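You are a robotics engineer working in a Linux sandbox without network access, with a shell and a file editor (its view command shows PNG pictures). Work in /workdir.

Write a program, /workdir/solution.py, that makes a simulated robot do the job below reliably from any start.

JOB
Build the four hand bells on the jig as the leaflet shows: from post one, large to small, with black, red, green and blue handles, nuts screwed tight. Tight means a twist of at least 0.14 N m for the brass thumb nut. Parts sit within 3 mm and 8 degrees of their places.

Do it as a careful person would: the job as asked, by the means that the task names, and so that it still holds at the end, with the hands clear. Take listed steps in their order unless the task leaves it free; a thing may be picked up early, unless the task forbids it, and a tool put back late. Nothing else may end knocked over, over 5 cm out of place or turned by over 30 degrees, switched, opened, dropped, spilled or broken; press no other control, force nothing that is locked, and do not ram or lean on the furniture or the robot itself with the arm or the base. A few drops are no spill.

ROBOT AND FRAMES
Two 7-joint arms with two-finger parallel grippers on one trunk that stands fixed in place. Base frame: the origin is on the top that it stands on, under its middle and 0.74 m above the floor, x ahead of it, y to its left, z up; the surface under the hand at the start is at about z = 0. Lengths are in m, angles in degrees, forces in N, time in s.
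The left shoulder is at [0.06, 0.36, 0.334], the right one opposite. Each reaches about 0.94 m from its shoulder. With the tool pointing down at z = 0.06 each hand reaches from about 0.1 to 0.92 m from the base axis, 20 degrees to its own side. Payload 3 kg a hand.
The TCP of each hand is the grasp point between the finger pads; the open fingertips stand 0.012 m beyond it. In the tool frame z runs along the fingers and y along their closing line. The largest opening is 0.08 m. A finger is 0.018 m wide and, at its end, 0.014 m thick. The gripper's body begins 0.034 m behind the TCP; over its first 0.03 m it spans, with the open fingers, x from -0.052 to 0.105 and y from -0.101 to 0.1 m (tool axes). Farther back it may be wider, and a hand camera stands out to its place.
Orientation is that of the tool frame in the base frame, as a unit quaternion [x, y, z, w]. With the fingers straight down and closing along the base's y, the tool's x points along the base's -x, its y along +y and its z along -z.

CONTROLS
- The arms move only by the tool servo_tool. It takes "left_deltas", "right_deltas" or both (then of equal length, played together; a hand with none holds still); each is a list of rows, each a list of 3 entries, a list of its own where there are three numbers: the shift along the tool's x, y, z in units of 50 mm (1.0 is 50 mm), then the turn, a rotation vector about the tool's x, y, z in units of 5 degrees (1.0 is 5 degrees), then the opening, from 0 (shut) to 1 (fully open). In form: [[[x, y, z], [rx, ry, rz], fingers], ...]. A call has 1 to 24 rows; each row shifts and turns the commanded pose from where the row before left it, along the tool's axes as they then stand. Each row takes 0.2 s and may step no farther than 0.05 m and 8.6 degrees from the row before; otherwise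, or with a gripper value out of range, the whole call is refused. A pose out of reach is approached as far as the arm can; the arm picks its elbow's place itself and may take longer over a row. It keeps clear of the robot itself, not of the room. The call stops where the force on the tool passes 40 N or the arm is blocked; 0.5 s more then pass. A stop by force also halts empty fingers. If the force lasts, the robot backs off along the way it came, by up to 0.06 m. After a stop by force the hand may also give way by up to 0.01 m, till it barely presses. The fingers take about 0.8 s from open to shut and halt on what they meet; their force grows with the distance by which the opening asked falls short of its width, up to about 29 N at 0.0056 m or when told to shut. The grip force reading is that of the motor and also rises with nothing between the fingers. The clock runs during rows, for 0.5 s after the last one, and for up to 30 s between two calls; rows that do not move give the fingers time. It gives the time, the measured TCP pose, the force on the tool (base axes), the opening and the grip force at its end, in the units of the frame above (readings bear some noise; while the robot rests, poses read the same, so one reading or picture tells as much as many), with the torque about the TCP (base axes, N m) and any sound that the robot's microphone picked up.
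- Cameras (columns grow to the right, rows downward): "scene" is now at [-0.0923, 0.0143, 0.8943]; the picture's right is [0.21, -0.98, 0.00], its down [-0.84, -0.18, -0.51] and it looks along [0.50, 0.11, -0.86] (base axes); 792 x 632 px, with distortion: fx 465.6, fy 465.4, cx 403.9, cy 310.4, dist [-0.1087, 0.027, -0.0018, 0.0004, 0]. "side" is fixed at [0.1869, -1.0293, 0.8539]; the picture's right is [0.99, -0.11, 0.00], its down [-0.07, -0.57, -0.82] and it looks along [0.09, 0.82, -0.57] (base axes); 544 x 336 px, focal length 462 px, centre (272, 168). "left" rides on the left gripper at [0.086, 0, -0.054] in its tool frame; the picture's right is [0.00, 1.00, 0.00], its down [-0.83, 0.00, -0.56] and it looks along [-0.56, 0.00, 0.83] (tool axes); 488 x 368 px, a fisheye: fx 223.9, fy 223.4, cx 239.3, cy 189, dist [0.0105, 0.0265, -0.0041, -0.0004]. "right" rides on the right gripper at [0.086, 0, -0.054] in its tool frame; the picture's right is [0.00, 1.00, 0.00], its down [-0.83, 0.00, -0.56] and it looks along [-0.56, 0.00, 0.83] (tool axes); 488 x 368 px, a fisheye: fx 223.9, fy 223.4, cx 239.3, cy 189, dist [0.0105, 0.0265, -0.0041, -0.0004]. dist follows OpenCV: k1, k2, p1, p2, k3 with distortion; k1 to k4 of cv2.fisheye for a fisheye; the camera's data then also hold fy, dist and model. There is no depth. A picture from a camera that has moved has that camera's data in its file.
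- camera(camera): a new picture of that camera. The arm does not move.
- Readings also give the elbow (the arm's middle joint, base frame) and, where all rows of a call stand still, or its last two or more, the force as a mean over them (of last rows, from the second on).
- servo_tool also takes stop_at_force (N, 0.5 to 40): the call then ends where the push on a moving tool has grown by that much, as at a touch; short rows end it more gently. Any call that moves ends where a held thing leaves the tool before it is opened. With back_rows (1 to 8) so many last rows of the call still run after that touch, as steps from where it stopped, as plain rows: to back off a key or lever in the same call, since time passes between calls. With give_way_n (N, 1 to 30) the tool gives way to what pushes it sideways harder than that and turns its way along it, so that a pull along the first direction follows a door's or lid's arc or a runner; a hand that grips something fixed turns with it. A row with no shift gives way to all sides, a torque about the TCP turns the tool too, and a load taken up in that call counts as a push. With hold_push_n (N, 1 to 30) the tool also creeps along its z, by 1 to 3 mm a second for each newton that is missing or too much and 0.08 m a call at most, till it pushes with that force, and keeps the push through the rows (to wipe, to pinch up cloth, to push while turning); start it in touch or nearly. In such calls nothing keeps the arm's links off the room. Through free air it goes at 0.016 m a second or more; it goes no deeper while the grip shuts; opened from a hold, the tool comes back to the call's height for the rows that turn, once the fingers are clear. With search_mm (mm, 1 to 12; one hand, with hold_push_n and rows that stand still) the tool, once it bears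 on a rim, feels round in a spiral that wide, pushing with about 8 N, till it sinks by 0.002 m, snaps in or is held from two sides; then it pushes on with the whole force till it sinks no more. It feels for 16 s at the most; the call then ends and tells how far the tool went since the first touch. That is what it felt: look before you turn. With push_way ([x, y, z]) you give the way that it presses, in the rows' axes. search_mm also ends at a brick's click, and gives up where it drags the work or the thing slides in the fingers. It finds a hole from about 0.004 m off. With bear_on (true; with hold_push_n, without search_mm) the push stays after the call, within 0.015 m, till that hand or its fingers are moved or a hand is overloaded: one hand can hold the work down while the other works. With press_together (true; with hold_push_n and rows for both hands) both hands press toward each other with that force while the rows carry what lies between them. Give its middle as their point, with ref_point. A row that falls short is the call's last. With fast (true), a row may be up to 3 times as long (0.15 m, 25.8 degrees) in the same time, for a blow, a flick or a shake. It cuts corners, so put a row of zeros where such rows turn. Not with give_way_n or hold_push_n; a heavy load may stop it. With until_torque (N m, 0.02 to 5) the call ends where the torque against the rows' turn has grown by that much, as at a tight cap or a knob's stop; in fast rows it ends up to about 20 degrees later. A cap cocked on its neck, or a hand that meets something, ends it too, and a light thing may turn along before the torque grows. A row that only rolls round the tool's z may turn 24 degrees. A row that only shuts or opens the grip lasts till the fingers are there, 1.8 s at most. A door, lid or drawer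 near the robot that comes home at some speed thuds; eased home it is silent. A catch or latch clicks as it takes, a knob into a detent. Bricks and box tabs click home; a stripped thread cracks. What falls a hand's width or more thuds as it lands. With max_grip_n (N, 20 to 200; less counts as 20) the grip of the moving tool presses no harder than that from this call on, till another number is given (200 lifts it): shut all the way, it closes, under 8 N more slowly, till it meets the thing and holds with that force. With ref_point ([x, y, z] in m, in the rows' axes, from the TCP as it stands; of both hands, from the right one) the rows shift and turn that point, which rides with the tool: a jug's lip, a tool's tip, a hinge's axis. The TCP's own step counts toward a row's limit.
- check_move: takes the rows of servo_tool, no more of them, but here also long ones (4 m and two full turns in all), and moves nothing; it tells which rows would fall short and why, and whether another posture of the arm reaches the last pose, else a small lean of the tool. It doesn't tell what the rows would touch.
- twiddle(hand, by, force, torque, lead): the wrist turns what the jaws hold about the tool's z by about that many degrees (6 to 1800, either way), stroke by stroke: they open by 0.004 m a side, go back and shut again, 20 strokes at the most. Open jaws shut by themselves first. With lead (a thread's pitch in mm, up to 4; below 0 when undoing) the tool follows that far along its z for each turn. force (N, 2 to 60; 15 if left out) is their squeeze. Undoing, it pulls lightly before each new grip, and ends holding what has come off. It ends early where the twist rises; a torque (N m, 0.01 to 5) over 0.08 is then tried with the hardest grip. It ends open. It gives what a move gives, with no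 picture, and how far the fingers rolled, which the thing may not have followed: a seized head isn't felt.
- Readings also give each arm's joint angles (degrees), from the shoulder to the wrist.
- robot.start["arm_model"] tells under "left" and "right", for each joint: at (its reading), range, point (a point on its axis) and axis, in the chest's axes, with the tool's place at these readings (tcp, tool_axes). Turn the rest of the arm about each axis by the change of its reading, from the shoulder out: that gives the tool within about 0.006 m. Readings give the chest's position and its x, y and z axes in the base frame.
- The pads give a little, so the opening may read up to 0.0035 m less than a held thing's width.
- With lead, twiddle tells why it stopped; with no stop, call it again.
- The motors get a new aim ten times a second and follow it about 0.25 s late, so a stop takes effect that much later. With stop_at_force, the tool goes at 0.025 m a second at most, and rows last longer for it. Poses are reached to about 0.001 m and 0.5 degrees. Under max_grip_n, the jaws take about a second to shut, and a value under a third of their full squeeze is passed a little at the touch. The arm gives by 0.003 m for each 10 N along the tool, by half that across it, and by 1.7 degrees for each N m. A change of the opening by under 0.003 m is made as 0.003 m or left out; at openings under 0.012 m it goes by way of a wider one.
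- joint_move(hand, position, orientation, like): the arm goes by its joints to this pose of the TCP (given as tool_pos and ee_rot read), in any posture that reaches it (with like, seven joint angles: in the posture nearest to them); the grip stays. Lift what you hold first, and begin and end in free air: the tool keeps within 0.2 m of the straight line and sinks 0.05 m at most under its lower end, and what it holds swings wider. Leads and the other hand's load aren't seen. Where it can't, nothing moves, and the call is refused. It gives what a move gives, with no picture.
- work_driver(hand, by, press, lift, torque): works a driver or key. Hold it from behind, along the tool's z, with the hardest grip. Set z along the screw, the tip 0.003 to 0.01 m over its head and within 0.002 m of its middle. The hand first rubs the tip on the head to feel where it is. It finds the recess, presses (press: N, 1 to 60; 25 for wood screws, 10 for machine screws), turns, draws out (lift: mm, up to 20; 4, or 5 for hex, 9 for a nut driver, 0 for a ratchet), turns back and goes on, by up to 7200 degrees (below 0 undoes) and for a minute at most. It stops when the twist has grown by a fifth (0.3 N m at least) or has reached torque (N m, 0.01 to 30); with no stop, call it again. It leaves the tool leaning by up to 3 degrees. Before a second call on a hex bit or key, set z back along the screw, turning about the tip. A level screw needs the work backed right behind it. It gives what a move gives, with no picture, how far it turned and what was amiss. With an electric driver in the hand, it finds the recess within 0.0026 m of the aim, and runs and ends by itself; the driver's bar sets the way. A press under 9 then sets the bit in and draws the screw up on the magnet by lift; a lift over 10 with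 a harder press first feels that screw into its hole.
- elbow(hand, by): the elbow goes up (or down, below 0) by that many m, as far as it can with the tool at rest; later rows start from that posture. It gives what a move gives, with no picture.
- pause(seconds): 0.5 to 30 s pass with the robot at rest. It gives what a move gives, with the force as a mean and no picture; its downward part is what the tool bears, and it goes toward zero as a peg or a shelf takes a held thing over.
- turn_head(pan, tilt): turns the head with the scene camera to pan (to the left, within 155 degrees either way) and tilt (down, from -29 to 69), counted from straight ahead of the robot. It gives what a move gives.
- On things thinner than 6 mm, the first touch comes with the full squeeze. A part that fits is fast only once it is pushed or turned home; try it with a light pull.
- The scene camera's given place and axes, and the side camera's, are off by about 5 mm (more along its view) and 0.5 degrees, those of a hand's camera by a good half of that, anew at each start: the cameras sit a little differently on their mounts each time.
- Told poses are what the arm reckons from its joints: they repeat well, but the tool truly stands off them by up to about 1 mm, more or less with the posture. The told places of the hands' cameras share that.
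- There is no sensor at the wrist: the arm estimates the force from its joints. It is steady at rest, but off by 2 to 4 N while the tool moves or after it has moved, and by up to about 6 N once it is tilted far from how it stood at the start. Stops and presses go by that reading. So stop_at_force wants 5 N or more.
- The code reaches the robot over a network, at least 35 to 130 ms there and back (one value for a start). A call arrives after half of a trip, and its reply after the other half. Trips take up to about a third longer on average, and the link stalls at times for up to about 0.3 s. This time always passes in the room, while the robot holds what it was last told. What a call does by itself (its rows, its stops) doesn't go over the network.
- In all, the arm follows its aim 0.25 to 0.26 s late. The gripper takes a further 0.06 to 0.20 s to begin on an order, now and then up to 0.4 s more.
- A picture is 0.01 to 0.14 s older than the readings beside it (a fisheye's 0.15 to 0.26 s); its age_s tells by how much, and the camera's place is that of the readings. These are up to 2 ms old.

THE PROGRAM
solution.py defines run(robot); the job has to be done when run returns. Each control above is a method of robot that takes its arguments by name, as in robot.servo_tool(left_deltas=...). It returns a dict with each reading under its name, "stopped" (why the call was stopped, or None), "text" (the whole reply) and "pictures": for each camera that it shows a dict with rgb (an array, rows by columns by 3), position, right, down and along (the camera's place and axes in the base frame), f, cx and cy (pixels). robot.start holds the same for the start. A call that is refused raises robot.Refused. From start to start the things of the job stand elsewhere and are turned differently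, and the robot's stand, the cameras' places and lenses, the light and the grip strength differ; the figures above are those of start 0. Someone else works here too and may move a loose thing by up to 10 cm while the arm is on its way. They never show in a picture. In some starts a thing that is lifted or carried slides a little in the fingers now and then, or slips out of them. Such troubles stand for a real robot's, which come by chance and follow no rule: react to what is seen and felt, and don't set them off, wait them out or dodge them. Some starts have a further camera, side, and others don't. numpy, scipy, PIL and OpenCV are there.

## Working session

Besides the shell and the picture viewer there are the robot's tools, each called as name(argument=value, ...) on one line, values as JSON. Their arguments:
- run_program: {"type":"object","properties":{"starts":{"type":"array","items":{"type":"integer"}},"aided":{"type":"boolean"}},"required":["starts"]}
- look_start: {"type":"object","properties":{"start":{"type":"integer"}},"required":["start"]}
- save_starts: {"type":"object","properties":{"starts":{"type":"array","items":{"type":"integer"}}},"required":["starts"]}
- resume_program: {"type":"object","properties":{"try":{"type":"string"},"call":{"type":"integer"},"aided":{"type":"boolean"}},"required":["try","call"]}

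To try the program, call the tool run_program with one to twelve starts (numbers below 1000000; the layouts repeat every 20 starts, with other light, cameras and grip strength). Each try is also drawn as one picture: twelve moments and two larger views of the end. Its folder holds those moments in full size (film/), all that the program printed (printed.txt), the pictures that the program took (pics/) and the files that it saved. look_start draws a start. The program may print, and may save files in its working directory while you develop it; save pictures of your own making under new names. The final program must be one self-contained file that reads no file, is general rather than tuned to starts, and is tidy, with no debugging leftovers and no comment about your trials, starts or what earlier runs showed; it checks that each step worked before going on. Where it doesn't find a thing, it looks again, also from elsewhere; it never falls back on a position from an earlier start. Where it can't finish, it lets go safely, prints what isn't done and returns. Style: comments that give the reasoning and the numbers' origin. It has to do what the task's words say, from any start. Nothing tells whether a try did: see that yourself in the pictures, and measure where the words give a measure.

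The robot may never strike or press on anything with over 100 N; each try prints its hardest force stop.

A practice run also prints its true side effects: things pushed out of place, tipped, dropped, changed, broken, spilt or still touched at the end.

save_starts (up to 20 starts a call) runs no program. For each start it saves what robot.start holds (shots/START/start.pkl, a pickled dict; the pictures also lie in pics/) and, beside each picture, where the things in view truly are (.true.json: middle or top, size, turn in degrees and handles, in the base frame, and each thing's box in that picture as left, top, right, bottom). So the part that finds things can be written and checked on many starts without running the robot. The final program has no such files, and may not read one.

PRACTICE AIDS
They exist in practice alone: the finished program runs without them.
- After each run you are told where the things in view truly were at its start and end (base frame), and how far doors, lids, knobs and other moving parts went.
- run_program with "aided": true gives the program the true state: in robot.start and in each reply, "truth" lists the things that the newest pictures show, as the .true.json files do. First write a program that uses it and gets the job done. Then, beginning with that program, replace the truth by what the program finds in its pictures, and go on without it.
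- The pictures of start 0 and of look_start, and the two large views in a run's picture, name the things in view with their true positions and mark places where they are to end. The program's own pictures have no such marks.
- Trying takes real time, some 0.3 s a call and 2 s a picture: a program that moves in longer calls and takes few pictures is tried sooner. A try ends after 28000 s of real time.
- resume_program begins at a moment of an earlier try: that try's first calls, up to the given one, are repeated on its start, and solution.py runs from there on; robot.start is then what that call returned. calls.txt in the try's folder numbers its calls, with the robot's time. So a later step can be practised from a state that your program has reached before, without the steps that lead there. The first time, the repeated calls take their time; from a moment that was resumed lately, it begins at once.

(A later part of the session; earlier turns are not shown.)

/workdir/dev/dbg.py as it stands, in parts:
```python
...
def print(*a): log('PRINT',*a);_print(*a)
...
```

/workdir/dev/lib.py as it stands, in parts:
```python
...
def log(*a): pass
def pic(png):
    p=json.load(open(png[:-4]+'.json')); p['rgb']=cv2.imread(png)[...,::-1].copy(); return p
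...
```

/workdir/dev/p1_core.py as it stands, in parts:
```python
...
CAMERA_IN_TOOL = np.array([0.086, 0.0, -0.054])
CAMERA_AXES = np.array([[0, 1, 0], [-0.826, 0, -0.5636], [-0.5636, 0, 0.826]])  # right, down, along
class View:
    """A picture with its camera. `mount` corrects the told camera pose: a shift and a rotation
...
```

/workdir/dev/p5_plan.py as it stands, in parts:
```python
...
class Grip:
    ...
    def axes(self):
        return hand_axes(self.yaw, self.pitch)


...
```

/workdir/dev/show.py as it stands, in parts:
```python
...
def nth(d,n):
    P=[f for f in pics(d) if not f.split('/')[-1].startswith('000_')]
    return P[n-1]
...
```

```bash
cd /workdir/dev; cat p7_fit.py
```

```text
# ------------------------------------------------------------- taking parts and putting them on

ROD_TIP = POST_TOP + ROD.height
CUP_TOP = 0.075  # every cup hangs by its crown on the rod's collar
NUT_START = 5.5 * MM  # how far a nut slips onto the rod before its thread takes
PALM_ROOM = 0.027  # how far a rod may come up between the fingers; the palm is 0.034 behind the TCP
FLOOR_GAP = 1.5 * MM  # the tool stands up to 1 mm off its told place
PLAY = 0.012  # how much wider than a part the fingers open, where there is room
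# Offsets (forward, sideways) in mm to try when a part does not go on. Forward comes first, since
# a picture tells distance less well than direction. A bore finds the rod from about 1.3 mm off.
PECKS = [(0, 0), (1.4, 0), (-1.4, 0), (0.6, 1.3), (-0.6, -1.3), (-0.6, 1.3), (0.6, -1.3),
         (2.9, 0), (-2.9, 0), (2.1, 1.4), (-2.1, -1.4), (-2.1, 1.4), (2.1, -1.4), (0, 0)]
TWISTS = (6, -6, 13, -13)  # a square shank goes into its socket when it is turned right to about 4 degrees


def grip_height(shape):
    """Where a part is taken, from its base: where it is widest and straight-sided."""
    if shape in CUPS:
        return shape.height - 0.014
    return {ROD: 0.059, FALLEN_ROD: 0.045, FERRULE: 0.005, NUT: 0.0055}.get(shape, 0.040)


def home_height(shape):
    """Where a part's base comes to rest on the bell; for the nut, before it is screwed down."""
    if shape in CUPS:
        return CUP_TOP - shape.height
    return {ROD: POST_TOP, FERRULE: CUP_TOP, NUT: ROD_TIP - NUT_START}.get(shape, CUP_TOP + FERRULE.height)


def entry_height(shape):
    """Where a part's base is when it meets the post's top or the rod's tip."""
    if shape in CUPS:
        return ROD_TIP - shape.height + 3 * MM
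    return POST_TOP + SHANK_LENGTH if shape is ROD else ROD_TIP


def feeling_depths(shape):
    """How deep to feel, and from which depth on a part is surely in. A shank can jam in the chamfer, a
    nut stops at its thread, and the others can catch where the rod thickens, 8 to 10 mm down."""
    if shape in (ROD, FALLEN_ROD):
        return SHANK_LENGTH + 0.5 * MM, 8 * MM
    return (NUT_START + 2 * MM, NUT_START - 2 * MM) if shape is NUT else (9 * MM, 7 * MM)


def pinched(part):
    """A part in tool axes, once the closing fingers have centred it and laid it along or across their pads."""
    if abs(part.axis[1]) > 0.95:
        return part.moved([0, -part.middle[1], 0])
    axis, height = unit(part.axis * [1, 0, 1]), -part.base @ part.axis
    return Part(part.shape, (part.base + height * part.axis) * [1, 0, 1] - height * axis, axis)


def hover(grip, top):
    """Where the hand looks from at a thing's top: that then lies straight ahead of the fingers,
    and in the clear over them in the picture."""
    rise = max(0.055, 0.08 - top[2])
    return top + rise * (UP + math.tan(math.radians(grip.pitch)) * heading(grip.yaw))


class Fitter(Bench):
    """Takes standing parts and puts them on the posts."""

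    def __init__(self, robot):
        super().__init__(robot)
        self.grip, self.held = None, None  # the last grip, and the part in it in tool axes

    def standing_grip(self, part, index=None, spare=()):
        """The best grip on a standing part; with a post's index, one from which it can be put on that post."""
        height = grip_height(part.shape)
        width = 2 * part.shape.radius_at(height)
        options = []
        for side, yaw, pitch in product(SHOULDER, range(0, 360, 15), (0, 15, 30, 45, -15, -25)):
            point = part.base + max(height, finger_drop(pitch) + FLOOR_GAP) * UP
            # Beside a rim or a neighbour the fingers open less, or take the part off their middle (mm).
            for play, shift in ((12, 0), (6, 0), (8, 3), (8, -3)):
                options.append(Grip(side, point + shift * MM * heading(yaw), yaw, pitch, width, width + play * MM,
                                    merit=play - 4 * abs(shift) - 0.4 * abs(pitch)))
        blocks = self.blocks([part, *spare], feeling=True)

        def workable(grip):
            above = hover(grip, part.top)
            sight = np.linspace(part.top, above + grip.axes @ CAMERA_IN_TOOL, 20)
            return (clearance(sight[1:], blocks) > 4 * MM and best_of([replace(grip, point=above)], blocks)
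                    and (index is None or self.placing(grip, part.seen_from(grip.point, grip.axes), index)))

        return best_of(map(self.rated, options), blocks, workable)

    def pick_standing(self, part, grip):
        """Looks at a standing part once more from just above it, and takes it."""
        arm = self.take(grip.side)
        arm.opening = grip.opening
        arm.go(hover(grip, part.top), grip.axes)
        log("hover", grip)
        seen = recognise(arm.look(), part, 6 * MM)
        if seen is None:
            raise Trouble(f"the {part.shape.name} is not where it was seen")
        self.close_on(seen, replace(grip, point=grip.point + seen.base - part.base))

    def close_on(self, part, grip):
        """Comes straight down round a part, takes it and lifts it."""
        arm = self.arms[grip.side]
        arm.set_fingers(grip.opening)
        arm.move(at(grip.point, arm.point[2]))
        if not arm.lower_to(grip.point[2]):
            raise Trouble(f"the hand met something on its way down to the {part.shape.name}")
        self.grip, self.held = grip, pinched(part.seen_from(arm.reached, grip.axes))
        gap = arm.squeeze(grip.width)
        log("gap", part, gap, grip)
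        if gap > grip.width + 2.5 * MM and not part.upright:
            # It has stayed askew, which will do for laying it down elsewhere.
            self.grip, self.held = replace(grip, width=gap), part.seen_from(arm.reached, grip.axes)
        # The pads give, so the gap may read 3.5 mm short.
        if not -3.5 * MM < gap - self.grip.width < 2.5 * MM:
            self.let_go(grip.opening)
            raise Trouble(f"the fingers closed to {gap / MM:.1f} mm on the {part.shape.name}")
        self.forget(part)
        arm.rise()
        self.check_hold()

    def holding(self):
        return self.arms[self.grip.side].reading("finger_gap") > max(self.grip.width - 5 * MM, 2 * MM)

    def check_hold(self):
        if not self.holding():
            raise Trouble(f"the {self.held.shape.name} slipped out of the fingers")

    def let_go(self, opening=None):
        self.arms[self.grip.side].set_fingers(opening or self.grip.width + PLAY)
        self.held = None

    def put_back(self):
        """Returns the held part to where it was taken from."""
        arm = self.arms[self.grip.side]
        arm.go(self.grip.point + (0.06 + ROD_HANG) * UP, self.grip.axes)
        arm.lower_to(self.grip.point[2])
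        self.note(self.held.carried(self.grip.point, self.grip.axes))
        self.let_go()
        arm.rise()

    def axis_of(self, index):
        """The top of the post, or the tip of the rod in it, as last seen."""
        bell = self.bells[index]
        return at(bell[0].base, ROD_TIP) if bell else post_top(self.jig, index)

    def placing(self, grip, held, index):
        """The hand's best pose for letting a held part go on a post; None if there is none."""
        if held.shape is ROD:
            # The rod's square shank stands square to its tray, and has to be square to the jig.
            z, yaws = POST_TOP, grip.yaw + self.jig.yaw - self.trays["felt"].yaw + np.arange(0, 360, 90)
        else:
            z, yaws = max(home_height(held.shape), ROD_TIP - PALM_ROOM + (grip.axes @ held.base)[2]), range(0, 360, 15)
        # Looking across the jig, the camera has the plain table behind the rod.
        options = [replace(grip, point=at(self.axis_of(index), z) - hand_axes(yaw, grip.pitch) @ held.base, yaw=yaw,
                           opening=grip.width + PLAY, merit=15 * abs(math.sin(math.radians(yaw - self.jig.yaw))))
                   for yaw in yaws]
        return best_of(map(self.rated, options), self.blocks(self.bells[index]),
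                       lambda pose: reach_merit(replace(pose, point=self.aiming_point(pose, held, index))) > -math.inf)

    def aiming_point(self, pose, held, index):
        """The hand's place for a look at the post or rod: the held part is above and beyond it."""
        above = self.axis_of(index) + (0.015 + (ROD_HANG if held.shape is ROD else 0)) * UP
        return above + (held.shape.radius + 0.012) * heading(pose.yaw) - pose.axes @ held.base

    def aim(self, view, index):
        """Where a view shows the post's top or the rod's tip."""
        bell, expected = self.bells[index], self.axis_of(index)
        if bell:
            shift, strength = fit_tip(view, bell, expected)
        else:
            shift, strength = fit_shift([(view, post_outline(self.jig, index))], 6 * MM)
        log("aim", index, expected, shift, strength)
        if strength < 0.25:
            raise Trouble(f"post {index + 1} is not where it was seen")
        if not bell and socket_covered([view], expected + shift):
            raise Trouble(f"something covers the socket of post {index + 1}")
        return expected + shift

    def feel_on(self, pose, entry):
        """Feels around the hand's place `entry` till the held part goes in or on, and lets go of it at the
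        height of `pose`."""
        arm, shape = self.arms[pose.side], self.held.shape
        rod = shape in (ROD, FALLEN_ROD)
        # A socket's chamfer and a cup's crown lead in from farther off than a plain bore does.
        scale = (1.6 if rod or shape in CUPS else 1.0) * MM
        depth, enough = feeling_depths(shape)
        tries = [(*offset, 0) for offset in PECKS]
        tries[3:3] = [(0, 0, twist) for twist in TWISTS if rod]
        meets, above = entry[2], 8 * MM + rod * (ROD_HANG - SHANK_LENGTH)
        arm.move(at(entry, arm.point[2]))
        for forward, sideways, twist in tries:
            axes = hand_axes(pose.yaw + twist, pose.pitch)
            offset = scale * (forward * heading(pose.yaw) + sideways * heading(pose.yaw + 90))
            arm.centre_on(at(entry + offset + (pose.axes - axes) @ self.held.base, meets + above), axes)
            arm.lower_to(meets - depth, step=2 * MM)
            self.check_hold()
            log("peck", forward, sideways, twist, (arm.reached - entry), arm.reading("finger_gap"))
            if arm.reached[2] < meets - enough:
                break
            # A part that has slid down in the fingers meets the rod early. A rod's clapper does so too.
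            meets = meets if rod else max(meets, arm.reached[2])
            arm.move(at(arm.point, meets + above))
        else:
            raise Trouble(f"the {shape.name} does not go in place")
        if not rod and arm.reached[2] > pose.point[2] + 1 * MM:
            arm.lower_to(pose.point[2] - 0.5 * MM)
        log("down", arm.reached - pose.point)
        self.let_go()

    def put_on(self, index):
        """Puts the held part into the post or onto its rod, letting go of it as low as the palm allows."""
        arm, held = self.arms[self.grip.side], self.held
        pose = self.placing(self.grip, held, index)
        if pose is None:
            raise Trouble(f"the hand finds no room over post {index + 1}")
        log("pose", pose)
        with noting_failure(self.failed_grips, pose):
            arm.go(self.aiming_point(pose, held, index), pose.axes)
            self.check_hold()
            target = self.aim(arm.look(), index)
            self.feel_on(pose, at(target, entry_height(held.shape)) - pose.axes @ held.base)
        above = hover(pose, at(target, ROD_TIP + (NUT.height if held.shape is NUT else 0)))
        arm.move(at(arm.point, above[2]))
        arm.move(above)
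        if not self.confirm(held.shape, index, arm.look()):
            raise Trouble(f"the {held.shape.name} does not show on post {index + 1}")

    def confirm(self, shape, index, view):
        """Whether a view shows a part in its place on a bell; if so, it is noted there."""
        expected = Part(shape, at(self.axis_of(index), home_height(shape)), UP)
        seen = recognise(view, expected, 6 * MM if shape is ROD else 3 * MM)
        if seen:
            self.bells[index].append(seen)
        return seen is not None

    def inspect(self, shape, index):
        """Looks at a post from two more sides for a part that may have gone on it unseen."""
        target = at(self.axis_of(index), home_height(shape) + shape.height / 2)
        views = self.views_of(target, 0.17, [(self.jig.yaw + turn, 25) for turn in (90, -90)])
        return any(self.confirm(shape, index, view) for view in views)
```

View /workdir/dev/a.png

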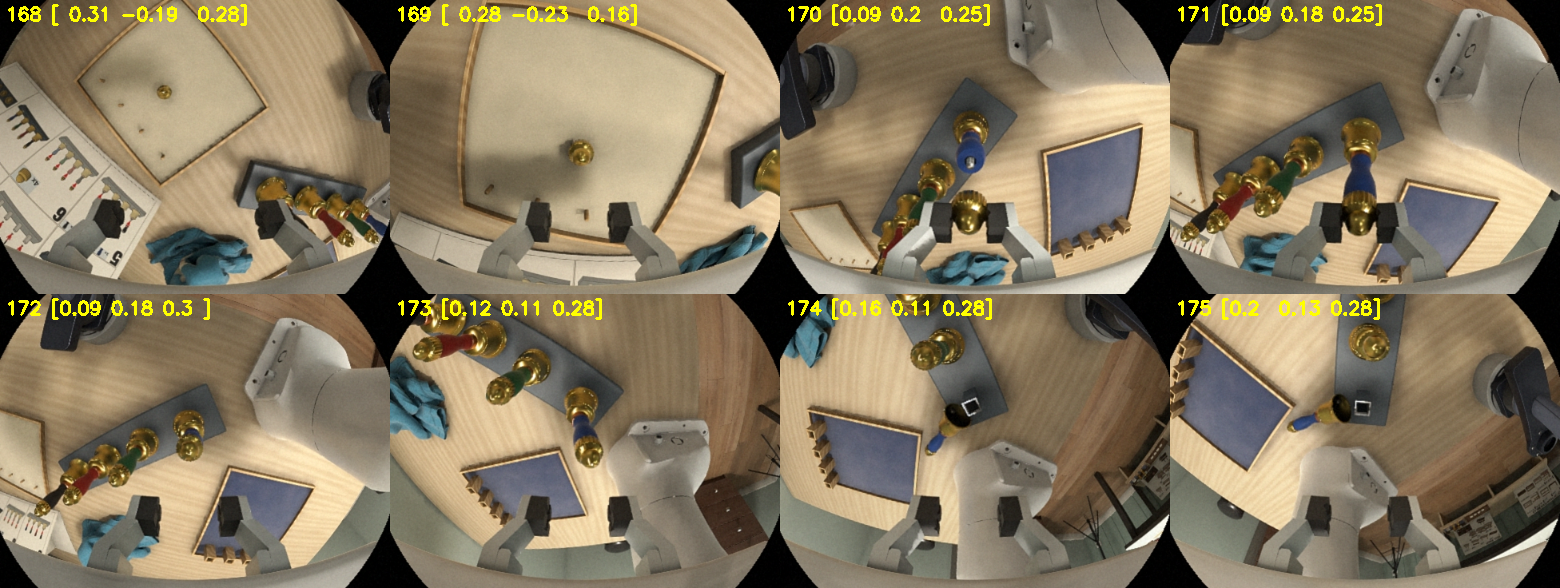

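```bash
cd /workdir/dev; cat z.py; cat show.py | head -40; grep -n camera ../runs/050_start136/calls.txt | tail -n 9; sed -n 1135,1226p ../runs/050_start136/calls.txt | awk '{printf "%s %s %s; ", $1,$2,$4}'
```

```text
import sys
from show import *
# usage: z.py run x y z r n...  crops round a point
d=sys.argv[1];c=np.array(list(map(float,sys.argv[2:5])));r=int(sys.argv[5])
ims=[]
for n in sys.argv[6:]:
    f=nth(d,int(n));v=View(pic(f))
    u=v.pixels(c)
    if not(0<u[0]<488 and 0<u[1]<368): print(n,'out');continue
    im=cv2.resize(crop(v,c,r,max(1,180//r)),(360,360));cv2.putText(im,n+f[-9:-4],(5,20),0,0.7,(0,255,255),2);ims.append(im)
while len(ims)%4: ims.append(ims[0]*0)
cv2.imwrite('a.png',np.vstack([np.hstack(ims[i:i+4]) for i in range(0,len(ims),4)]))
import sys,glob
from lib import *
def pics(d): return sorted(glob.glob(f'/workdir/runs/{d}/pics/*.png'),key=lambda f:(int(f.split('/')[-1].split('_')[0]),f))
def nth(d,n):
    P=[f for f in pics(d) if not f.split('/')[-1].startswith('000_')]
    return P[n-1]
def mounts(d):
    l=[l for l in open(f'/workdir/runs/{d}/log.txt') if ' mounts ' in l][-1]
    return {k:np.array(v) for k,v in json.loads(l.split('mounts ')[1]).items()}
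def view(d,n):
    f=nth(d,n);side=f[:-4].split('_')[-1]
    return View(pic(f),mounts(d).get(side,np.zeros(6)))
def crop(v,c,r=70,k=3,outline=None):
    im=cv2.resize(bgr(v.rgb),None,fx=k,fy=k,interpolation=cv2.INTER_CUBIC)
    if outline is not None:
        for u in v.pixels(outline[0]): cv2.circle(im,tuple(((u+.5)*k-.5).round().astype(int)),1,(0,0,255),-1)
    u=(v.pixels(np.array(c,float))*k).astype(int);im=cv2.copyMakeBorder(im,r*k,r*k,r*k,r*k,0)
    return im[u[1]:u[1]+2*r*k,u[0]:u[0]+2*r*k]
if __name__=='__main__':
    ims=[]
    for n in sys.argv[2:]:
        im=cv2.imread(nth(sys.argv[1],int(n)));cv2.putText(im,n,(5,20),0,0.7,(0,255,255),2);ims.append(im)
    sheet(ims,'a.png',3,488)
1137:1137 2449.6 s camera
1141:1141 2456.6 s camera
1149:1149 2469.2 s camera
1204:1204 2534.2 s camera
1220:1220 2550.2 s camera
1224:1224 2554.8 s camera
1235:1235 2697.8 s camera
1239:1239 2702.2 s camera
1243:1243 2706.9 s camera
1135 2448.1 joint_move; 1136 2449.1 servo_tool; 1137 2449.6 camera; 1138 2453.2 servo_tool; 1139 2454.5 joint_move; 1140 2456.1 servo_tool; 1141 2456.6 camera; 1142 2457.5 servo_tool; 1143 2458.3 servo_tool; 1144 2461.5 servo_tool; 1145 2463.1 servo_tool; 1146 2465.1 servo_tool; 1147 2467.5 joint_move; 1148 2468.7 servo_tool; 1149 2469.2 camera; 1150 2470.1 servo_tool; 1151 2470.9 servo_tool; 1152 2471.7 servo_tool; 1153 2473.9 servo_tool; 1154 2474.7 servo_tool; 1155 2475.5 servo_tool; 1156 2476.3 servo_tool; 1157 2478.5 servo_tool; 1158 2479.3 servo_tool; 1159 2480.1 servo_tool; 1160 2482.4 servo_tool; 1161 2483.2 servo_tool; 1162 2484.0 servo_tool; 1163 2484.8 servo_tool; 1164 2487.0 servo_tool; 1165 2487.8 servo_tool; 1166 2488.6 servo_tool; 1167 2489.4 servo_tool; 1168 2491.7 servo_tool; 1169 2492.5 servo_tool; 1170 2493.3 servo_tool; 1171 2495.6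 servo_tool; 1172 2496.4 servo_tool; 1173 2497.2 servo_tool; 1174 2499.4 servo_tool; 1175 2500.2 servo_tool; 1176 2501.1 servo_tool; 1177 2503.0 servo_tool; 1178 2503.8 servo_tool; 1179 2504.6 servo_tool; 1180 2506.7 servo_tool; 1181 2507.5 servo_tool; 1182 2508.3 servo_tool; 1183 2509.1 servo_tool; 1184 2511.3 servo_tool; 1185 2512.1 servo_tool; 1186 2512.9 servo_tool; 1187 2515.2 servo_tool; 1188 2516.0 servo_tool; 1189 2516.8 servo_tool; 1190 2517.6 servo_tool; 1191 2519.8 servo_tool; 1192 2520.6 servo_tool; 1193 2521.4 servo_tool; 1194 2522.2 servo_tool; 1195 2524.5 servo_tool; 1196 2525.3 servo_tool; 1197 2526.1 servo_tool; 1198 2526.9 servo_tool; 1199 2529.1 servo_tool; 1200 2529.9 servo_tool; 1201 2531.1 servo_tool; 1202 2532.5 joint_move; 1203 2533.7 servo_tool; 1204 2534.2 camera; 1205 2535.1 servo_tool; 1206 2535.9 servo_tool; 1207 2536.7 servo_tool; 1208 2538.0 servo_tool; 1209 2538.8 servo_tool; 1210 2539.6 servo_tool; 1211 2540.4 servo_tool; 1212 2542.0 servo_tool; 1213 2542.8 servo_tool; 1214 2543.6 servo_tool; 1215 2545.8 servo_tool; 1216 2546.9 servo_tool; 1217 2547.9 servo_tool; 1218 2548.9 servo_tool; 1219 2549.8 servo_tool; 1220 2550.2 camera; 1221 2551.4 servo_tool; 1222 2553.3 joint_move; 1223 2554.3 servo_tool; 1224 2554.8 camera; 1225 2555.7 servo_tool; 1226 2559.1 servo_tool; 
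```

```bash
cd /workdir/dev; sed -n 150,401p p1_core.py
```

```text
# ------------------------------------------------------------------------------------ cameras

CAMERA_IN_TOOL = np.array([0.086, 0.0, -0.054])
CAMERA_AXES = np.array([[0, 1, 0], [-0.826, 0, -0.5636], [-0.5636, 0, 0.826]])  # right, down, along


class View:
    """A picture with its camera. `mount` corrects the told camera pose: a shift and a rotation
    vector (radians), both in the camera's own axes."""

    def __init__(self, picture, mount=np.zeros(6)):
        self.picture, self.mount = picture, mount
        self.rgb = np.asarray(picture["rgb"], np.float32)
        told = Rotation.from_matrix([picture["right"], picture["down"], picture["along"]]).as_matrix()
        self.axes = Rotation.from_rotvec(mount[3:]).as_matrix().T @ told
        self.eye = np.asarray(picture["position"], float) + mount[:3] @ told
        self.focal = np.array([picture["f"], picture.get("fy", picture["f"])])
        self.centre = np.array([picture["cx"], picture["cy"]])
        self.dist = np.asarray(picture.get("dist", np.zeros(5)), float)
        self.fisheye = picture.get("model") == "fisheye"
        self.likenesses = {}

    def pixels(self, points):
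        """Picture coordinates of points (any array with 3 in its last axis)."""
        c = (np.asarray(points) - self.eye) @ self.axes.T
        k = self.dist
        if self.fisheye:
            radius = np.hypot(c[..., 0], c[..., 1]) + 1e-12
            angle = np.arctan2(radius, c[..., 2])
            a2 = angle * angle
            scale = angle * (1 + a2 * (k[0] + a2 * (k[1] + a2 * (k[2] + a2 * k[3])))) / radius
            flat = c[..., :2] * scale[..., None]
        else:
            x, y = (np.clip(c[..., i] / np.maximum(c[..., 2], 1e-6), -2, 2) for i in (0, 1))
            r2 = x * x + y * y
            scale = 1 + r2 * (k[0] + r2 * (k[1] + r2 * k[4]))
            flat = np.stack([x * scale + 2 * k[2] * x * y + k[3] * (r2 + 2 * x * x),
                             y * scale + 2 * k[3] * x * y + k[2] * (r2 + 2 * y * y)], -1)
        return flat * self.focal + self.centre

    def sample(self, image, points):
        """Values of a picture-sized image at 3D points; 0 outside the picture."""
        uv = self.pixels(points).astype(np.float32)
        rows = uv.reshape(-1, uv.shape[-2], 2)
        values = cv2.remap(image, rows[..., 0], rows[..., 1], cv2.INTER_LINEAR)
        return values.reshape(uv.shape[:-1] + image.shape[2:])

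    @cached_property
    def clear(self):
        """1 where the picture shows the room: for a hand, inside the lens's circle and off the gripper."""
        rows, columns = np.indices(self.rgb.shape[:2])
        across, down = (columns - self.centre[0]) / self.focal[0], (rows - self.centre[1]) / self.focal[1]
        if not self.fisheye:
            return np.ones(rows.shape, np.float32)
        return ((np.hypot(across, down) < 1.03) & (down < np.where(abs(across) < 0.28, 0.52, 0.19))).astype(np.float32)

    @cached_property
    def tint(self):
        """Log red/green, log blue/green and log brightness, each relative to the table's wood.
        The wood is taken from the warmer of the bright pixels, which undoes the camera's cast."""
        logs = np.log(cv2.GaussianBlur(self.rgb, (0, 0), 0.7) + 8)
        tint = np.dstack([logs[..., 0] - logs[..., 1], logs[..., 2] - logs[..., 1], logs.mean(2)])
        pixels = tint[::2, ::2][self.clear[::2, ::2] > 0]
        pixels = pixels[pixels[:, 2] > np.quantile(pixels[:, 2], 0.45)]
        warmth = pixels[:, 0] - pixels[:, 1]
        low, high = np.quantile(warmth, [0.7, 0.92])
        return tint - np.median(pixels[(warmth >= low) & (warmth <= high)], 0)

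    @cached_property
    def slopes(self):
        """Change of each colour per pixel along the rows and columns, relative to the light there."""
        light = cv2.GaussianBlur(self.rgb.mean(2), (0, 0), 6)[..., None] + 15
        smooth = cv2.GaussianBlur(self.rgb, (0, 0), 0.7)
        return [cv2.Scharr(smooth, -1, *order) / 32 / light for order in ((1, 0), (0, 1))]


# --------------------------------------------------------------------------------------- arms

FULL_OPENING = 0.08
# At this height a held rod's clapper passes over the finished bells (0.17), and the wrist, which
# ends 0.29 behind the TCP, passes under the wall shelf and its lamp (0.63).
TRAVEL_Z = 0.27
TRAVEL_X = 0.5  # a swing stays this near, clear of the leaflet's top and of the wall
LONGEST_SWING = np.array([65, 40, 65, 40, 65, 45, math.inf])  # of each joint; the last only rolls the hand
STILL = [0.0, 0.0, 0.0]


class Arm:
    """One arm. Rows of servo_tool add up on the commanded pose, so that pose is kept here as
    `point` and `axes`; `reached` is what the arm tells."""

    def __init__(self, robot, side):
        self.robot, self.side = robot, side
        self.reply = robot.start
        self.opening = self.reading("finger_gap")
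        self.mount = np.zeros(6)
        self.parked = False
        self.take_stock()

    def reading(self, name):
        return self.reply[f"{self.side}_{name}"]

    @property
    def reached(self):
        return np.array(self.reading("tool_pos"), float)

    def take_stock(self):
        self.point, self.axes = self.reached, Rotation.from_quat(self.reading("ee_rot")).as_matrix()

    def rows_to(self, point, axes, step):
        """Equal rows from the commanded pose to a new one (a row may turn 8.6 degrees at most)."""
        turn = Rotation.from_matrix(self.axes.T @ axes).as_rotvec()
        count = math.ceil(max(1, np.linalg.norm(point - self.point) / step, np.degrees(np.linalg.norm(turn)) / 8))
        grip = min(1.0, self.opening / FULL_OPENING)
        rows = []
        for i in range(count):
            frame = self.axes @ Rotation.from_rotvec(turn * i / count).as_matrix()
            shift = frame.T @ (point - self.point) / count
            rows.append([(shift / 0.05).tolist(), (np.degrees(turn / count) / 5).tolist(), grip])
        return rows

    def play(self, rows, **options):
        self.reply = self.robot.servo_tool(**{f"{self.side}_deltas": rows}, **options)
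        return self.reply["stopped"]

    def glide(self, point=None, axes=None, step=0.04, **options):
        """Moves the tool along a straight line. Returns whether a stop cut the move short."""
        point = self.point if point is None else np.asarray(point, float)
        axes = self.axes if axes is None else axes
        rows = self.rows_to(point, axes, step)
        stopped = any(self.play(rows[first:first + 24], **options) for first in range(0, len(rows), 24))
        if stopped:
            # The commanded pose stays on the line, about where the tool has come to.
            way = point - self.point
            point = self.point + way * ((self.reached - self.point) @ way) / (way @ way + 1e-12)
        self.take_stock()
        if np.linalg.norm(self.point - point) < 4 * MM and np.abs(self.axes - axes).max() < 0.03:
            self.point, self.axes = point, axes
        elif not stopped:
            raise Short(f"the {self.side} arm fell short of {np.round(point, 3)}")
        return stopped

    def move(self, point=None, axes=None):
        """A move that should meet nothing."""
        if self.glide(point, axes):
            raise Trouble(f"the {self.side} arm was stopped: {self.reply['stopped']}")

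    def shove(self, shift, **options):
        """A short move in contact, after which the hand need not be where it was sent."""
        self.play(self.rows_to(self.point + shift, self.axes, 4 * MM), **options)
        self.take_stock()

    def centre_on(self, point, axes):
        """Goes to a point, then takes out what friction has left of the sideways error."""
        self.move(point, axes)
        miss = at(point - self.reached, 0)
        if np.linalg.norm(miss) > 0.4 * MM:
            self.move(self.point + miss)

    def lower_to(self, z, step=5 * MM):
        """Goes down gently. Returns whether the hand got there before it met something. The force
        reading is off by up to 4 N on the move, so a touch has to be twice that."""
        return not self.glide(at(self.point, z), step=step, stop_at_force=8)

    def set_fingers(self, opening):
        self.opening = opening
        self.play([[STILL, STILL, min(1.0, opening / FULL_OPENING)]])

    def squeeze(self, width):
        """Shuts the fingers on something about `width` wide, and returns the gap. They come in by
        steps, since a blow from one finger can shoot a round part out sideways. Under 0.012 they
        cannot be stepped."""
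        steps = np.arange(self.opening - 4 * MM, max(width - 3 * MM, 0.012), -4 * MM)
        self.opening = 0
        self.play([[STILL, STILL, float(opening / FULL_OPENING)] for opening in (*steps, 0)])
        return self.reading("finger_gap")

    def pose_at(self, angles):
        """The tool's point and axes at these joint angles."""
        model = self.robot.start["arm_model"][self.side]
        point, axes = np.array(model["tcp"]), np.transpose(model["tool_axes"])
        for pivot, axis, turn in reversed(list(zip(model["point"], model["axis"], angles - model["at"]))):
            rotation = Rotation.from_rotvec(np.radians(turn) * np.array(axis)).as_matrix()
            point, axes = pivot + rotation @ (point - pivot), rotation @ axes
        return point + self.robot.start["chest position"], axes

    def swing(self, point, axes, posture):
        """One move by the joints. Returns False if the robot refuses it."""
        try:
            self.reply = self.robot.joint_move(hand=self.side, position=point.tolist(), like=posture.tolist(),
                                               orientation=Rotation.from_matrix(axes).as_quat().tolist())
        except self.robot.Refused:
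            return False
        self.point, self.axes = point, axes
        if self.reply["stopped"]:
            self.take_stock()
            raise Trouble(f"the {self.side} arm was stopped: {self.reply['stopped']}")
        return True

    def rise(self):
        """Goes up to the travel height. Near a shoulder, or far from its own, the arm may not get so
        high; it then draws toward the middle of its reach."""
        middle = np.array([TRAVEL_X, SHOULDER[self.side][1] / 2, 0])
        for step in (0, 0.06, 0.06, 0.06):
            with suppress(Short):
                if abs(self.point[2] - TRAVEL_Z) > MM:
                    self.move(at(self.point + step * heading(bearing(middle - self.point)), TRAVEL_Z))
                return
        raise Short(f"the {self.side} arm cannot rise")

    def stages(self, first, last, fineness, depth=4):
        """The poses and postures to pass between two postures. A move by the joints bulges up and
        outward, so it is halved, and its middle drawn back in, till the bulge and the steps are small."""
        middle = (first + last) / 2
        point, axes = self.pose_at(middle)
        farthest = max(TRAVEL_X, (self.pose_at(first)[0][0] + self.pose_at(last)[0][0]) / 2)
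        drawn = np.array([min(point[0], farthest), point[1], TRAVEL_Z])
        q = postures(self.side, drawn, axes)
        q = q[((q >= JOINT_LOW) & (q <= JOINT_HIGH)).all(1)]
        small = np.linalg.norm(point - drawn) < 0.025 and (fineness * abs(last - first) < LONGEST_SWING).all()
        if small or not depth or not len(q):
            return []
        posture = q[np.linalg.norm(q - middle, axis=1).argmin()]
        return [*self.stages(first, posture, fineness, depth - 1), (drawn, axes, posture),
                *self.stages(posture, last, fineness, depth - 1)]

    def go(self, point, axes):
        """Goes to a pose by way of the travel height, in the best posture for it."""
        high = at(point, TRAVEL_Z)
        posture = best_posture(self.side, high, axes, slack=15)[0]  # it was planned to within a centimetre
        if posture is None:
            raise Short(f"the {self.side} arm cannot reach {np.round(point, 3)}")
        self.rise()
        for fineness in (1, 4):  # short swings get round the robot itself where a long one is refused
            for stage in self.stages(np.array(self.reading("joint angles")), posture, fineness):
                self.swing(*stage)
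            if self.swing(high, axes, posture):
                return self.move(point)
        raise Short(f"the {self.side} arm finds no way to {np.round(point, 3)}")

    def look(self):
        # A fisheye's picture is up to 0.26 s old, so the arm has to have been at rest that long.
        time.sleep(0.4)
        return View(self.robot.camera(camera=self.side)["pictures"][self.side], self.mount)


def viewpoint(target, distance, yaw, lean, pitch):
    """Tool pose that puts the hand's camera `distance` from a target, seeing it toward `yaw`
    at `lean` from straight down."""
    axes = hand_axes(yaw, pitch)
    sight = math.sin(math.radians(lean)) * heading(yaw) - math.cos(math.radians(lean)) * UP
    return target - distance * sight - axes @ CAMERA_IN_TOOL, axes
```

```bash
cd /workdir/dev; python z.py 050_start136 0.139 0.193 0.10 90 170 171 172 173; cat off.py; cat mkres.py; cat res.py | head -40; cat dbg.py
```

```text
from rep import *
from chk import mount_of
def bench(d,nbell=4):
    b=Builder(FakeRobot())
    v=View(pic(nth(d,1)));mid=np.array([0.35,0.1,0])
    b.jig=find_frame(v,'jig',JIG_SIZE,PLATE_TOP,mid,0.6)
    b.trays={c:find_frame(v,c,s,TRAY_FLOOR,mid,0.6) for c,(s,_) in TRAYS.items()}
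    b.clutter=find_clutter(v,[b.jig,*b.trays.values()])
    for s in b.arms: b.arms[s].mount=mount_of(d,s)
    b.V=lambda n:View(pic(nth(d,n)),b.arms[nth(d,n)[:-4].split('_')[-1]].mount)
    b.refit_tray('felt',[b.V(4),b.V(5)]);b.refit_tray('card',[b.V(8),b.V(9)])
    b.jig=refit_frame([b.V(10),b.V(11)],b.jig,jig_outline,0.018)[0]
    return b
def fg(g): return f"<{g.side} {np.round(g.point*1e3,1)} y{g.yaw%360:.0f} p{g.pitch} o{(g.opening-g.width)*1e3:.0f} m{g.merit:.0f} r{g.rights}>"
if __name__=='__main__':
  for d,ns,guess in (('047_start125',(137,142,147),(0.34,-0.27)),('048_start115',(156,161,166,171,176),(0.337,-0.31))):
    b=bench(d);b.arms['right'].parked=True
    for i in range(4): b.bells[i]=[Part(s[i],at(post_top(b.jig,i),home_height(s[i])),UP) for s in LEAFLET[:4]]
    for n in ns:
        b.refit_tray('card',[b.V(n-2),b.V(n-1)])
        part,fit=fit_pose([b.V(n+k) for k in range(3)],lying(NUT,at(guess,0),b.floor_under(at(guess,0)),180),b,True)
        g=b.lying_grip(part)
        body=g.point+HAND_BODY@g.axes.T
        cl=np.array([block(c,c[2],CLUTTER_CELL/2) for c in b.clutter])
        fing=g.point+finger_points(g.width,g.opening)@g.axes.T
        print(d,n,np.round(part.middle*1e3,1),round(bearing(part.axis)),round(part.tilt),round(fit,2),fg(g),'clutter',round(clearance(body,cl)*1e3),'body z',round(body[:,2].min()*1e3),'fingers',round(clearance(fing,b.blocks([part],True))*1e3,1),round(fing[:,2].min()*1e3,1),'body',round(clearance(body,b.blocks([part],True))*1e3,1), best_posture(g.side,g.point,g.axes))
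        b.failed_grips.append(g)
"""usage: mkres.py run call [ntight] -> builds solution.py to go on from there"""
from rep import *
import sys,subprocess
d,call=sys.argv[1],int(sys.argv[2])
b=replay(d,call)
fr=lambda f:[f.centre.round(5).tolist(),float(f.yaw),f.length,f.width]
nt=sum(1 for l in open(f'/workdir/runs/{d}/log.txt') if 'STOP twiddle' in l and int(l.split()[0][1:])<=call)
am=b.robot.start['arm_model']
S=dict(jig=fr(b.jig),trays={c:fr(t) for c,t in b.trays.items()},clutter=b.clutter.round(4).tolist(),bells=[[(p.shape.name,p.base.round(5).tolist()) for p in bell] for bell in b.bells],
  tight=[i<nt for i in range(4)],mounts={s:a.mount.tolist() for s,a in b.arms.items()},arm_model=am)
open('state.py','w').write('_STATE='+repr(S)+'\n')
subprocess.run(['./mk.sh','dbg.py','state.py','res.py',*sys.argv[3:]])
sys.stdout.write(f"{[len(x) for x in b.bells]} {S['tight']}\n")
# ---- development only: go on from a resumed state
def _resume(self):
    S=_STATE
    fr=lambda t:Frame(np.array(t[0]),*t[1:])
    names={s.name:s for s in [ROD,*CUPS,FERRULE,*HANDLES,NUT]}
    self.jig=fr(S['jig']);self.trays={c:fr(t) for c,t in S['trays'].items()};self.clutter=np.array(S['clutter'])
    self.bells=[[Part(names[n],np.array(b),UP) for n,b in bell] for bell in S['bells']]
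    self.tight=S['tight']
    for s,m in S['mounts'].items():
        a=self.arms[s];a.mount=np.array(m);a.parked=a.point[0]<-0.1
    for step, shapes in enumerate(LEAFLET):
        for index, shape in enumerate(shapes):
            if len(self.bells[index]) == step:
                self.add(shape, index)
            if len(self.bells[index]) == len(LEAFLET) and not self.tight[index] and step==4:
                self.screw_down(index)
Builder.build=_resume
_ai=Arm.__init__
def _ai2(self,robot,side):
    robot.start.setdefault('arm_model',_STATE['arm_model']);_ai(self,robot,side)
Arm.__init__=_ai2
# ---- development only
import json as _json
_LOG=[]
def _f(x):
    if isinstance(x,Part): return f"{x.shape.name}@{_f(x.base)}"+("" if x.axis[2]>0.999 else f"ax{bearing(x.axis):.0f}/{math.degrees(math.acos(x.axis[2])):.0f}")
    if isinstance(x,Grip): return f"<{x.side[0]} {_f(x.point)} y{x.yaw:.0f} p{x.pitch:.0f} o{(x.opening-x.width)*1e3:.0f} m{x.merit:.0f}>"
    if isinstance(x,np.ndarray): return "("+",".join(f"{v*1e3:.1f}" for v in x.ravel())+")"
    if isinstance(x,(float,np.floating)): return f"{x:.4f}"
    return str(x)
_N=[0,0];_CAP=[1900]
def log(*a):
    with open('log.txt','a') as f: f.write(f"c{_N[0]} p{_N[1]} "+" ".join(_f(x) for x in a)+"\n")
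class _Spy:
    def __init__(s,r): s.r=r;s.start=r.start;s.Refused=r.Refused
    def __getattr__(s,n):
        def f(**k):
            if _N[0]>_CAP[0]: raise SystemExit('call cap')
            try: out=getattr(s.r,n)(**k);_N[0]+=1
            except s.Refused as e: log('REFUSED',n,np.array(k.get('position',[0.])),str(e)[:90]);raise
            if n=='camera':_N[1]+=1
            hp=out.get('hardest press of base, trunk or arm so far')
            if hp and hp!=_LOG[-1:] and [hp]!=_LOG[-1:]: _LOG.append(hp);log('HARD',n,hp,k.get('position'));_print('HARD PRESS',hp)
            if out.get('stopped'): log('STOP',n,out['stopped'][:110].replace('the force on the tool changed by as much as was asked; the commanded pose now','touch')[:70])
            if 'sound' in out.get('text','').lower() or 'heard' in out.get('text','').lower(): log('SOUND',[l for l in out['text'].split('\n') if 'sound' in l.lower() or 'heard' in l.lower()])
            if n=='camera' and out.get('truth'):
                with open('truth.jsonl','a') as g: g.write(_json.dumps([_N[1],out['truth']])+'\n')
            return out
        return f
_print=print
def print(*a): log('PRINT',*a);_print(*a)
_cal=Bench.calibrate
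def _cal2(self,c):
    _cal(self,c);log('mounts',_json.dumps({s:a.mount.tolist() for s,a in self.arms.items()}))
Bench.calibrate=_cal2
_st=Bench.stock
def _st2(self,c,*a):
    _st(self,c,*a);log('stock',self.trays[c].centre,round(self.trays[c].yaw,1),*self.loose[c])
Bench.stock=_st2
_rj=Bench.read_jig
def _rj2(self):
    _rj(self);log('jig',self.jig.centre,self.jig.yaw)
Bench.read_jig=_rj2
_run=run
def run(robot):
    t=time.process_time()
    try:_run(_Spy(robot))
    except SystemExit: _print('CALL CAP')
    finally: log('cpu',time.process_time()-t)
```

View /workdir/dev/a.png

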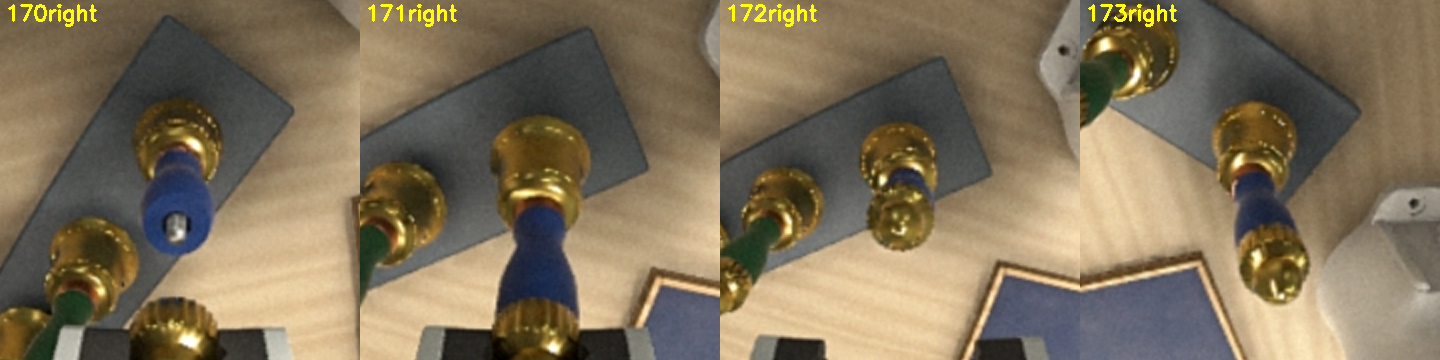

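```bash
cd /workdir/dev; cat > pk2.py <<'E'
import glob,re
import numpy as np
ok=[];bad=[]
for f in sorted(glob.glob('/workdir/runs/0[34]*/log.txt')):
    cur=None;seq=[]
    for l in open(f):
        w=l.split()
        if len(w)>3 and w[2]=='gap': cur=w[3].split('@')[0]
        if len(w)>3 and w[2]=='pose': pitch=w[6]
        if len(w)>3 and w[2]=='peck' and cur=='nut':
            seq.append((float(w[6].strip('()').split(',')[2])))
        if len(w)>2 and w[2] in('down','PRINT') and seq:
            if w[2]=='down': ok.append(seq[-1]);bad+=seq[:-1]
            if len(seq)>1 or seq[-1]>-4.6: print(f.split('/')[-2],pitch,seq,w[2])
            seq=[]
print(len(ok),np.round(np.quantile(ok,[0,.05,.25,.5,.75,.95,1]),1));print(len(bad),np.round(np.sort(bad),1))
E
python pk2.py; grep -n "^NUT\|^SHANK\|^ROD\|^FERRULE\|^HANDLE" -A3 p3_shapes.py | head -60; python - <<'E'
from show import *
d='050_start136'
for n in (169,170,171,172,173):
    v=View(pic(nth(d,n)));R=v.axes.T@CAMERA_AXES
    print(n,(v.eye-R@CAMERA_IN_TOOL).round(4),R[:,2].round(2),R[:,0].round(2))
E
```

```text
032_start13 p15 [-0.1, 0.1, -5.7] down
032_start14 p0 [0.2, -5.5] down
032_start7 p0 [0.5, -5.4] down
034_start21 p15 [-0.1, -5.5] down
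034_start22 p15 [0.7, -4.7] down
034_start22 p15 [0.2, 0.1, -0.0, 0.2, -0.3, 0.1, -5.7] down
034_start22 p15 [-0.1, -6.0] down
034_start22 p0 [-0.8, -6.1] down
034_start33 p-15 [0.3, 0.1, 0.2, -5.3] down
034_start33 p-15 [-0.0, 0.1, -0.1, -5.7] down
034_start34 p0 [-0.0, -0.1, -5.9] down
035_start24 p0 [0.5, -5.0] down
037_start29 p0 [0.4, -5.4] down
037_start31 p30 [0.5, -5.4] down
038_start35 p15 [-0.0, -0.0, -0.1, -0.2, -5.7] down
038_start39 p15 [0.2, -5.6] down
042_start40 p15 [1.3, -4.4] down
042_start47 p0 [0.1, -5.8] down
042_start50 p15 [-4.2] down
042_start56 p-15 [0.5, 0.8, 0.7, -5.1] down
042_start56 p15 [0.2, -5.3] down
042_start56 p15 [0.4, 0.4, -5.3] down
046_start53 p-15 [0.5, -5.4] down
046_start60 p0 [-0.2, -6.1] down
046_start76 p-15 [0.3, -5.4] down
103 [-6.5 -5.9 -5.5 -5.3 -5.2 -4.8 -4.2]
41 [-0.8 -0.3 -0.2 -0.2 -0.1 -0.1 -0.1 -0.1 -0.1 -0.1 -0.  -0.  -0.  -0.
 -0.   0.1  0.1  0.1  0.1  0.1  0.1  0.2  0.2  0.2  0.2  0.2  0.2  0.3
  0.3  0.4  0.4  0.4  0.5  0.5  0.5  0.5  0.5  0.7  0.7  0.8  1.3]
45:FERRULE = Shape("ferrule", "copper", [(0, 8.9), (10, 8.9)], [(10, 8.9), (10, 3)])
46:HANDLE_PROFILE = [(0, 8.7), (3, 8.7), (12, 6.8), (20, 7.5), (30, 9.6), (40, 10.3), (47, 10), (52, 9)]
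47:HANDLES = [Shape(f"{colour} handle", colour, HANDLE_PROFILE, [(52, 3)]) for colour in ("black", "red", "green", "blue")]
48:NUT = Shape("nut", "brass", [(0, 10.4), (11, 10.4), (11.1, 5), (14, 6.3), (17, 7), (20, 6.3), (22.5, 4.3), (25, 1)])
49-# The rod from its collar up; its square shank and its clapper hang 35 mm under the collar.
50:ROD = Shape("rod", "steel", [(0, 10.5), (2, 10.5), (2.1, 2.5), (75.5, 2.5), (77, 1.2)], [(2, 10.5)])
51:SHANK_WIDTH, SHANK_LENGTH, ROD_HANG = 0.012, 0.013, 0.035
52-# A rod that has fallen shows its shank as well.
53-FALLEN_ROD = Shape("rod", "steel", [(0, 7), (12.9, 7), *(ROD.profile + [SHANK_LENGTH, 0]) / MM])
54-
169 [ 0.35 -0.22  0.09] [-0.25 -0.07 -0.97] [-0.93 -0.25  0.26]
170 [0.16 0.19 0.18] [-0.25  0.07 -0.97] [-0.93  0.25  0.26]
171 [0.16 0.2  0.18] [-0.25 -0.06 -0.97] [-0.93 -0.25  0.26]
172 [0.15 0.2  0.23] [-0.25 -0.06 -0.97] [-0.93 -0.25  0.26]
173 [0.14 0.19 0.22] [-0.  0. -1.] [-0.26 -0.97 -0.  ]
```

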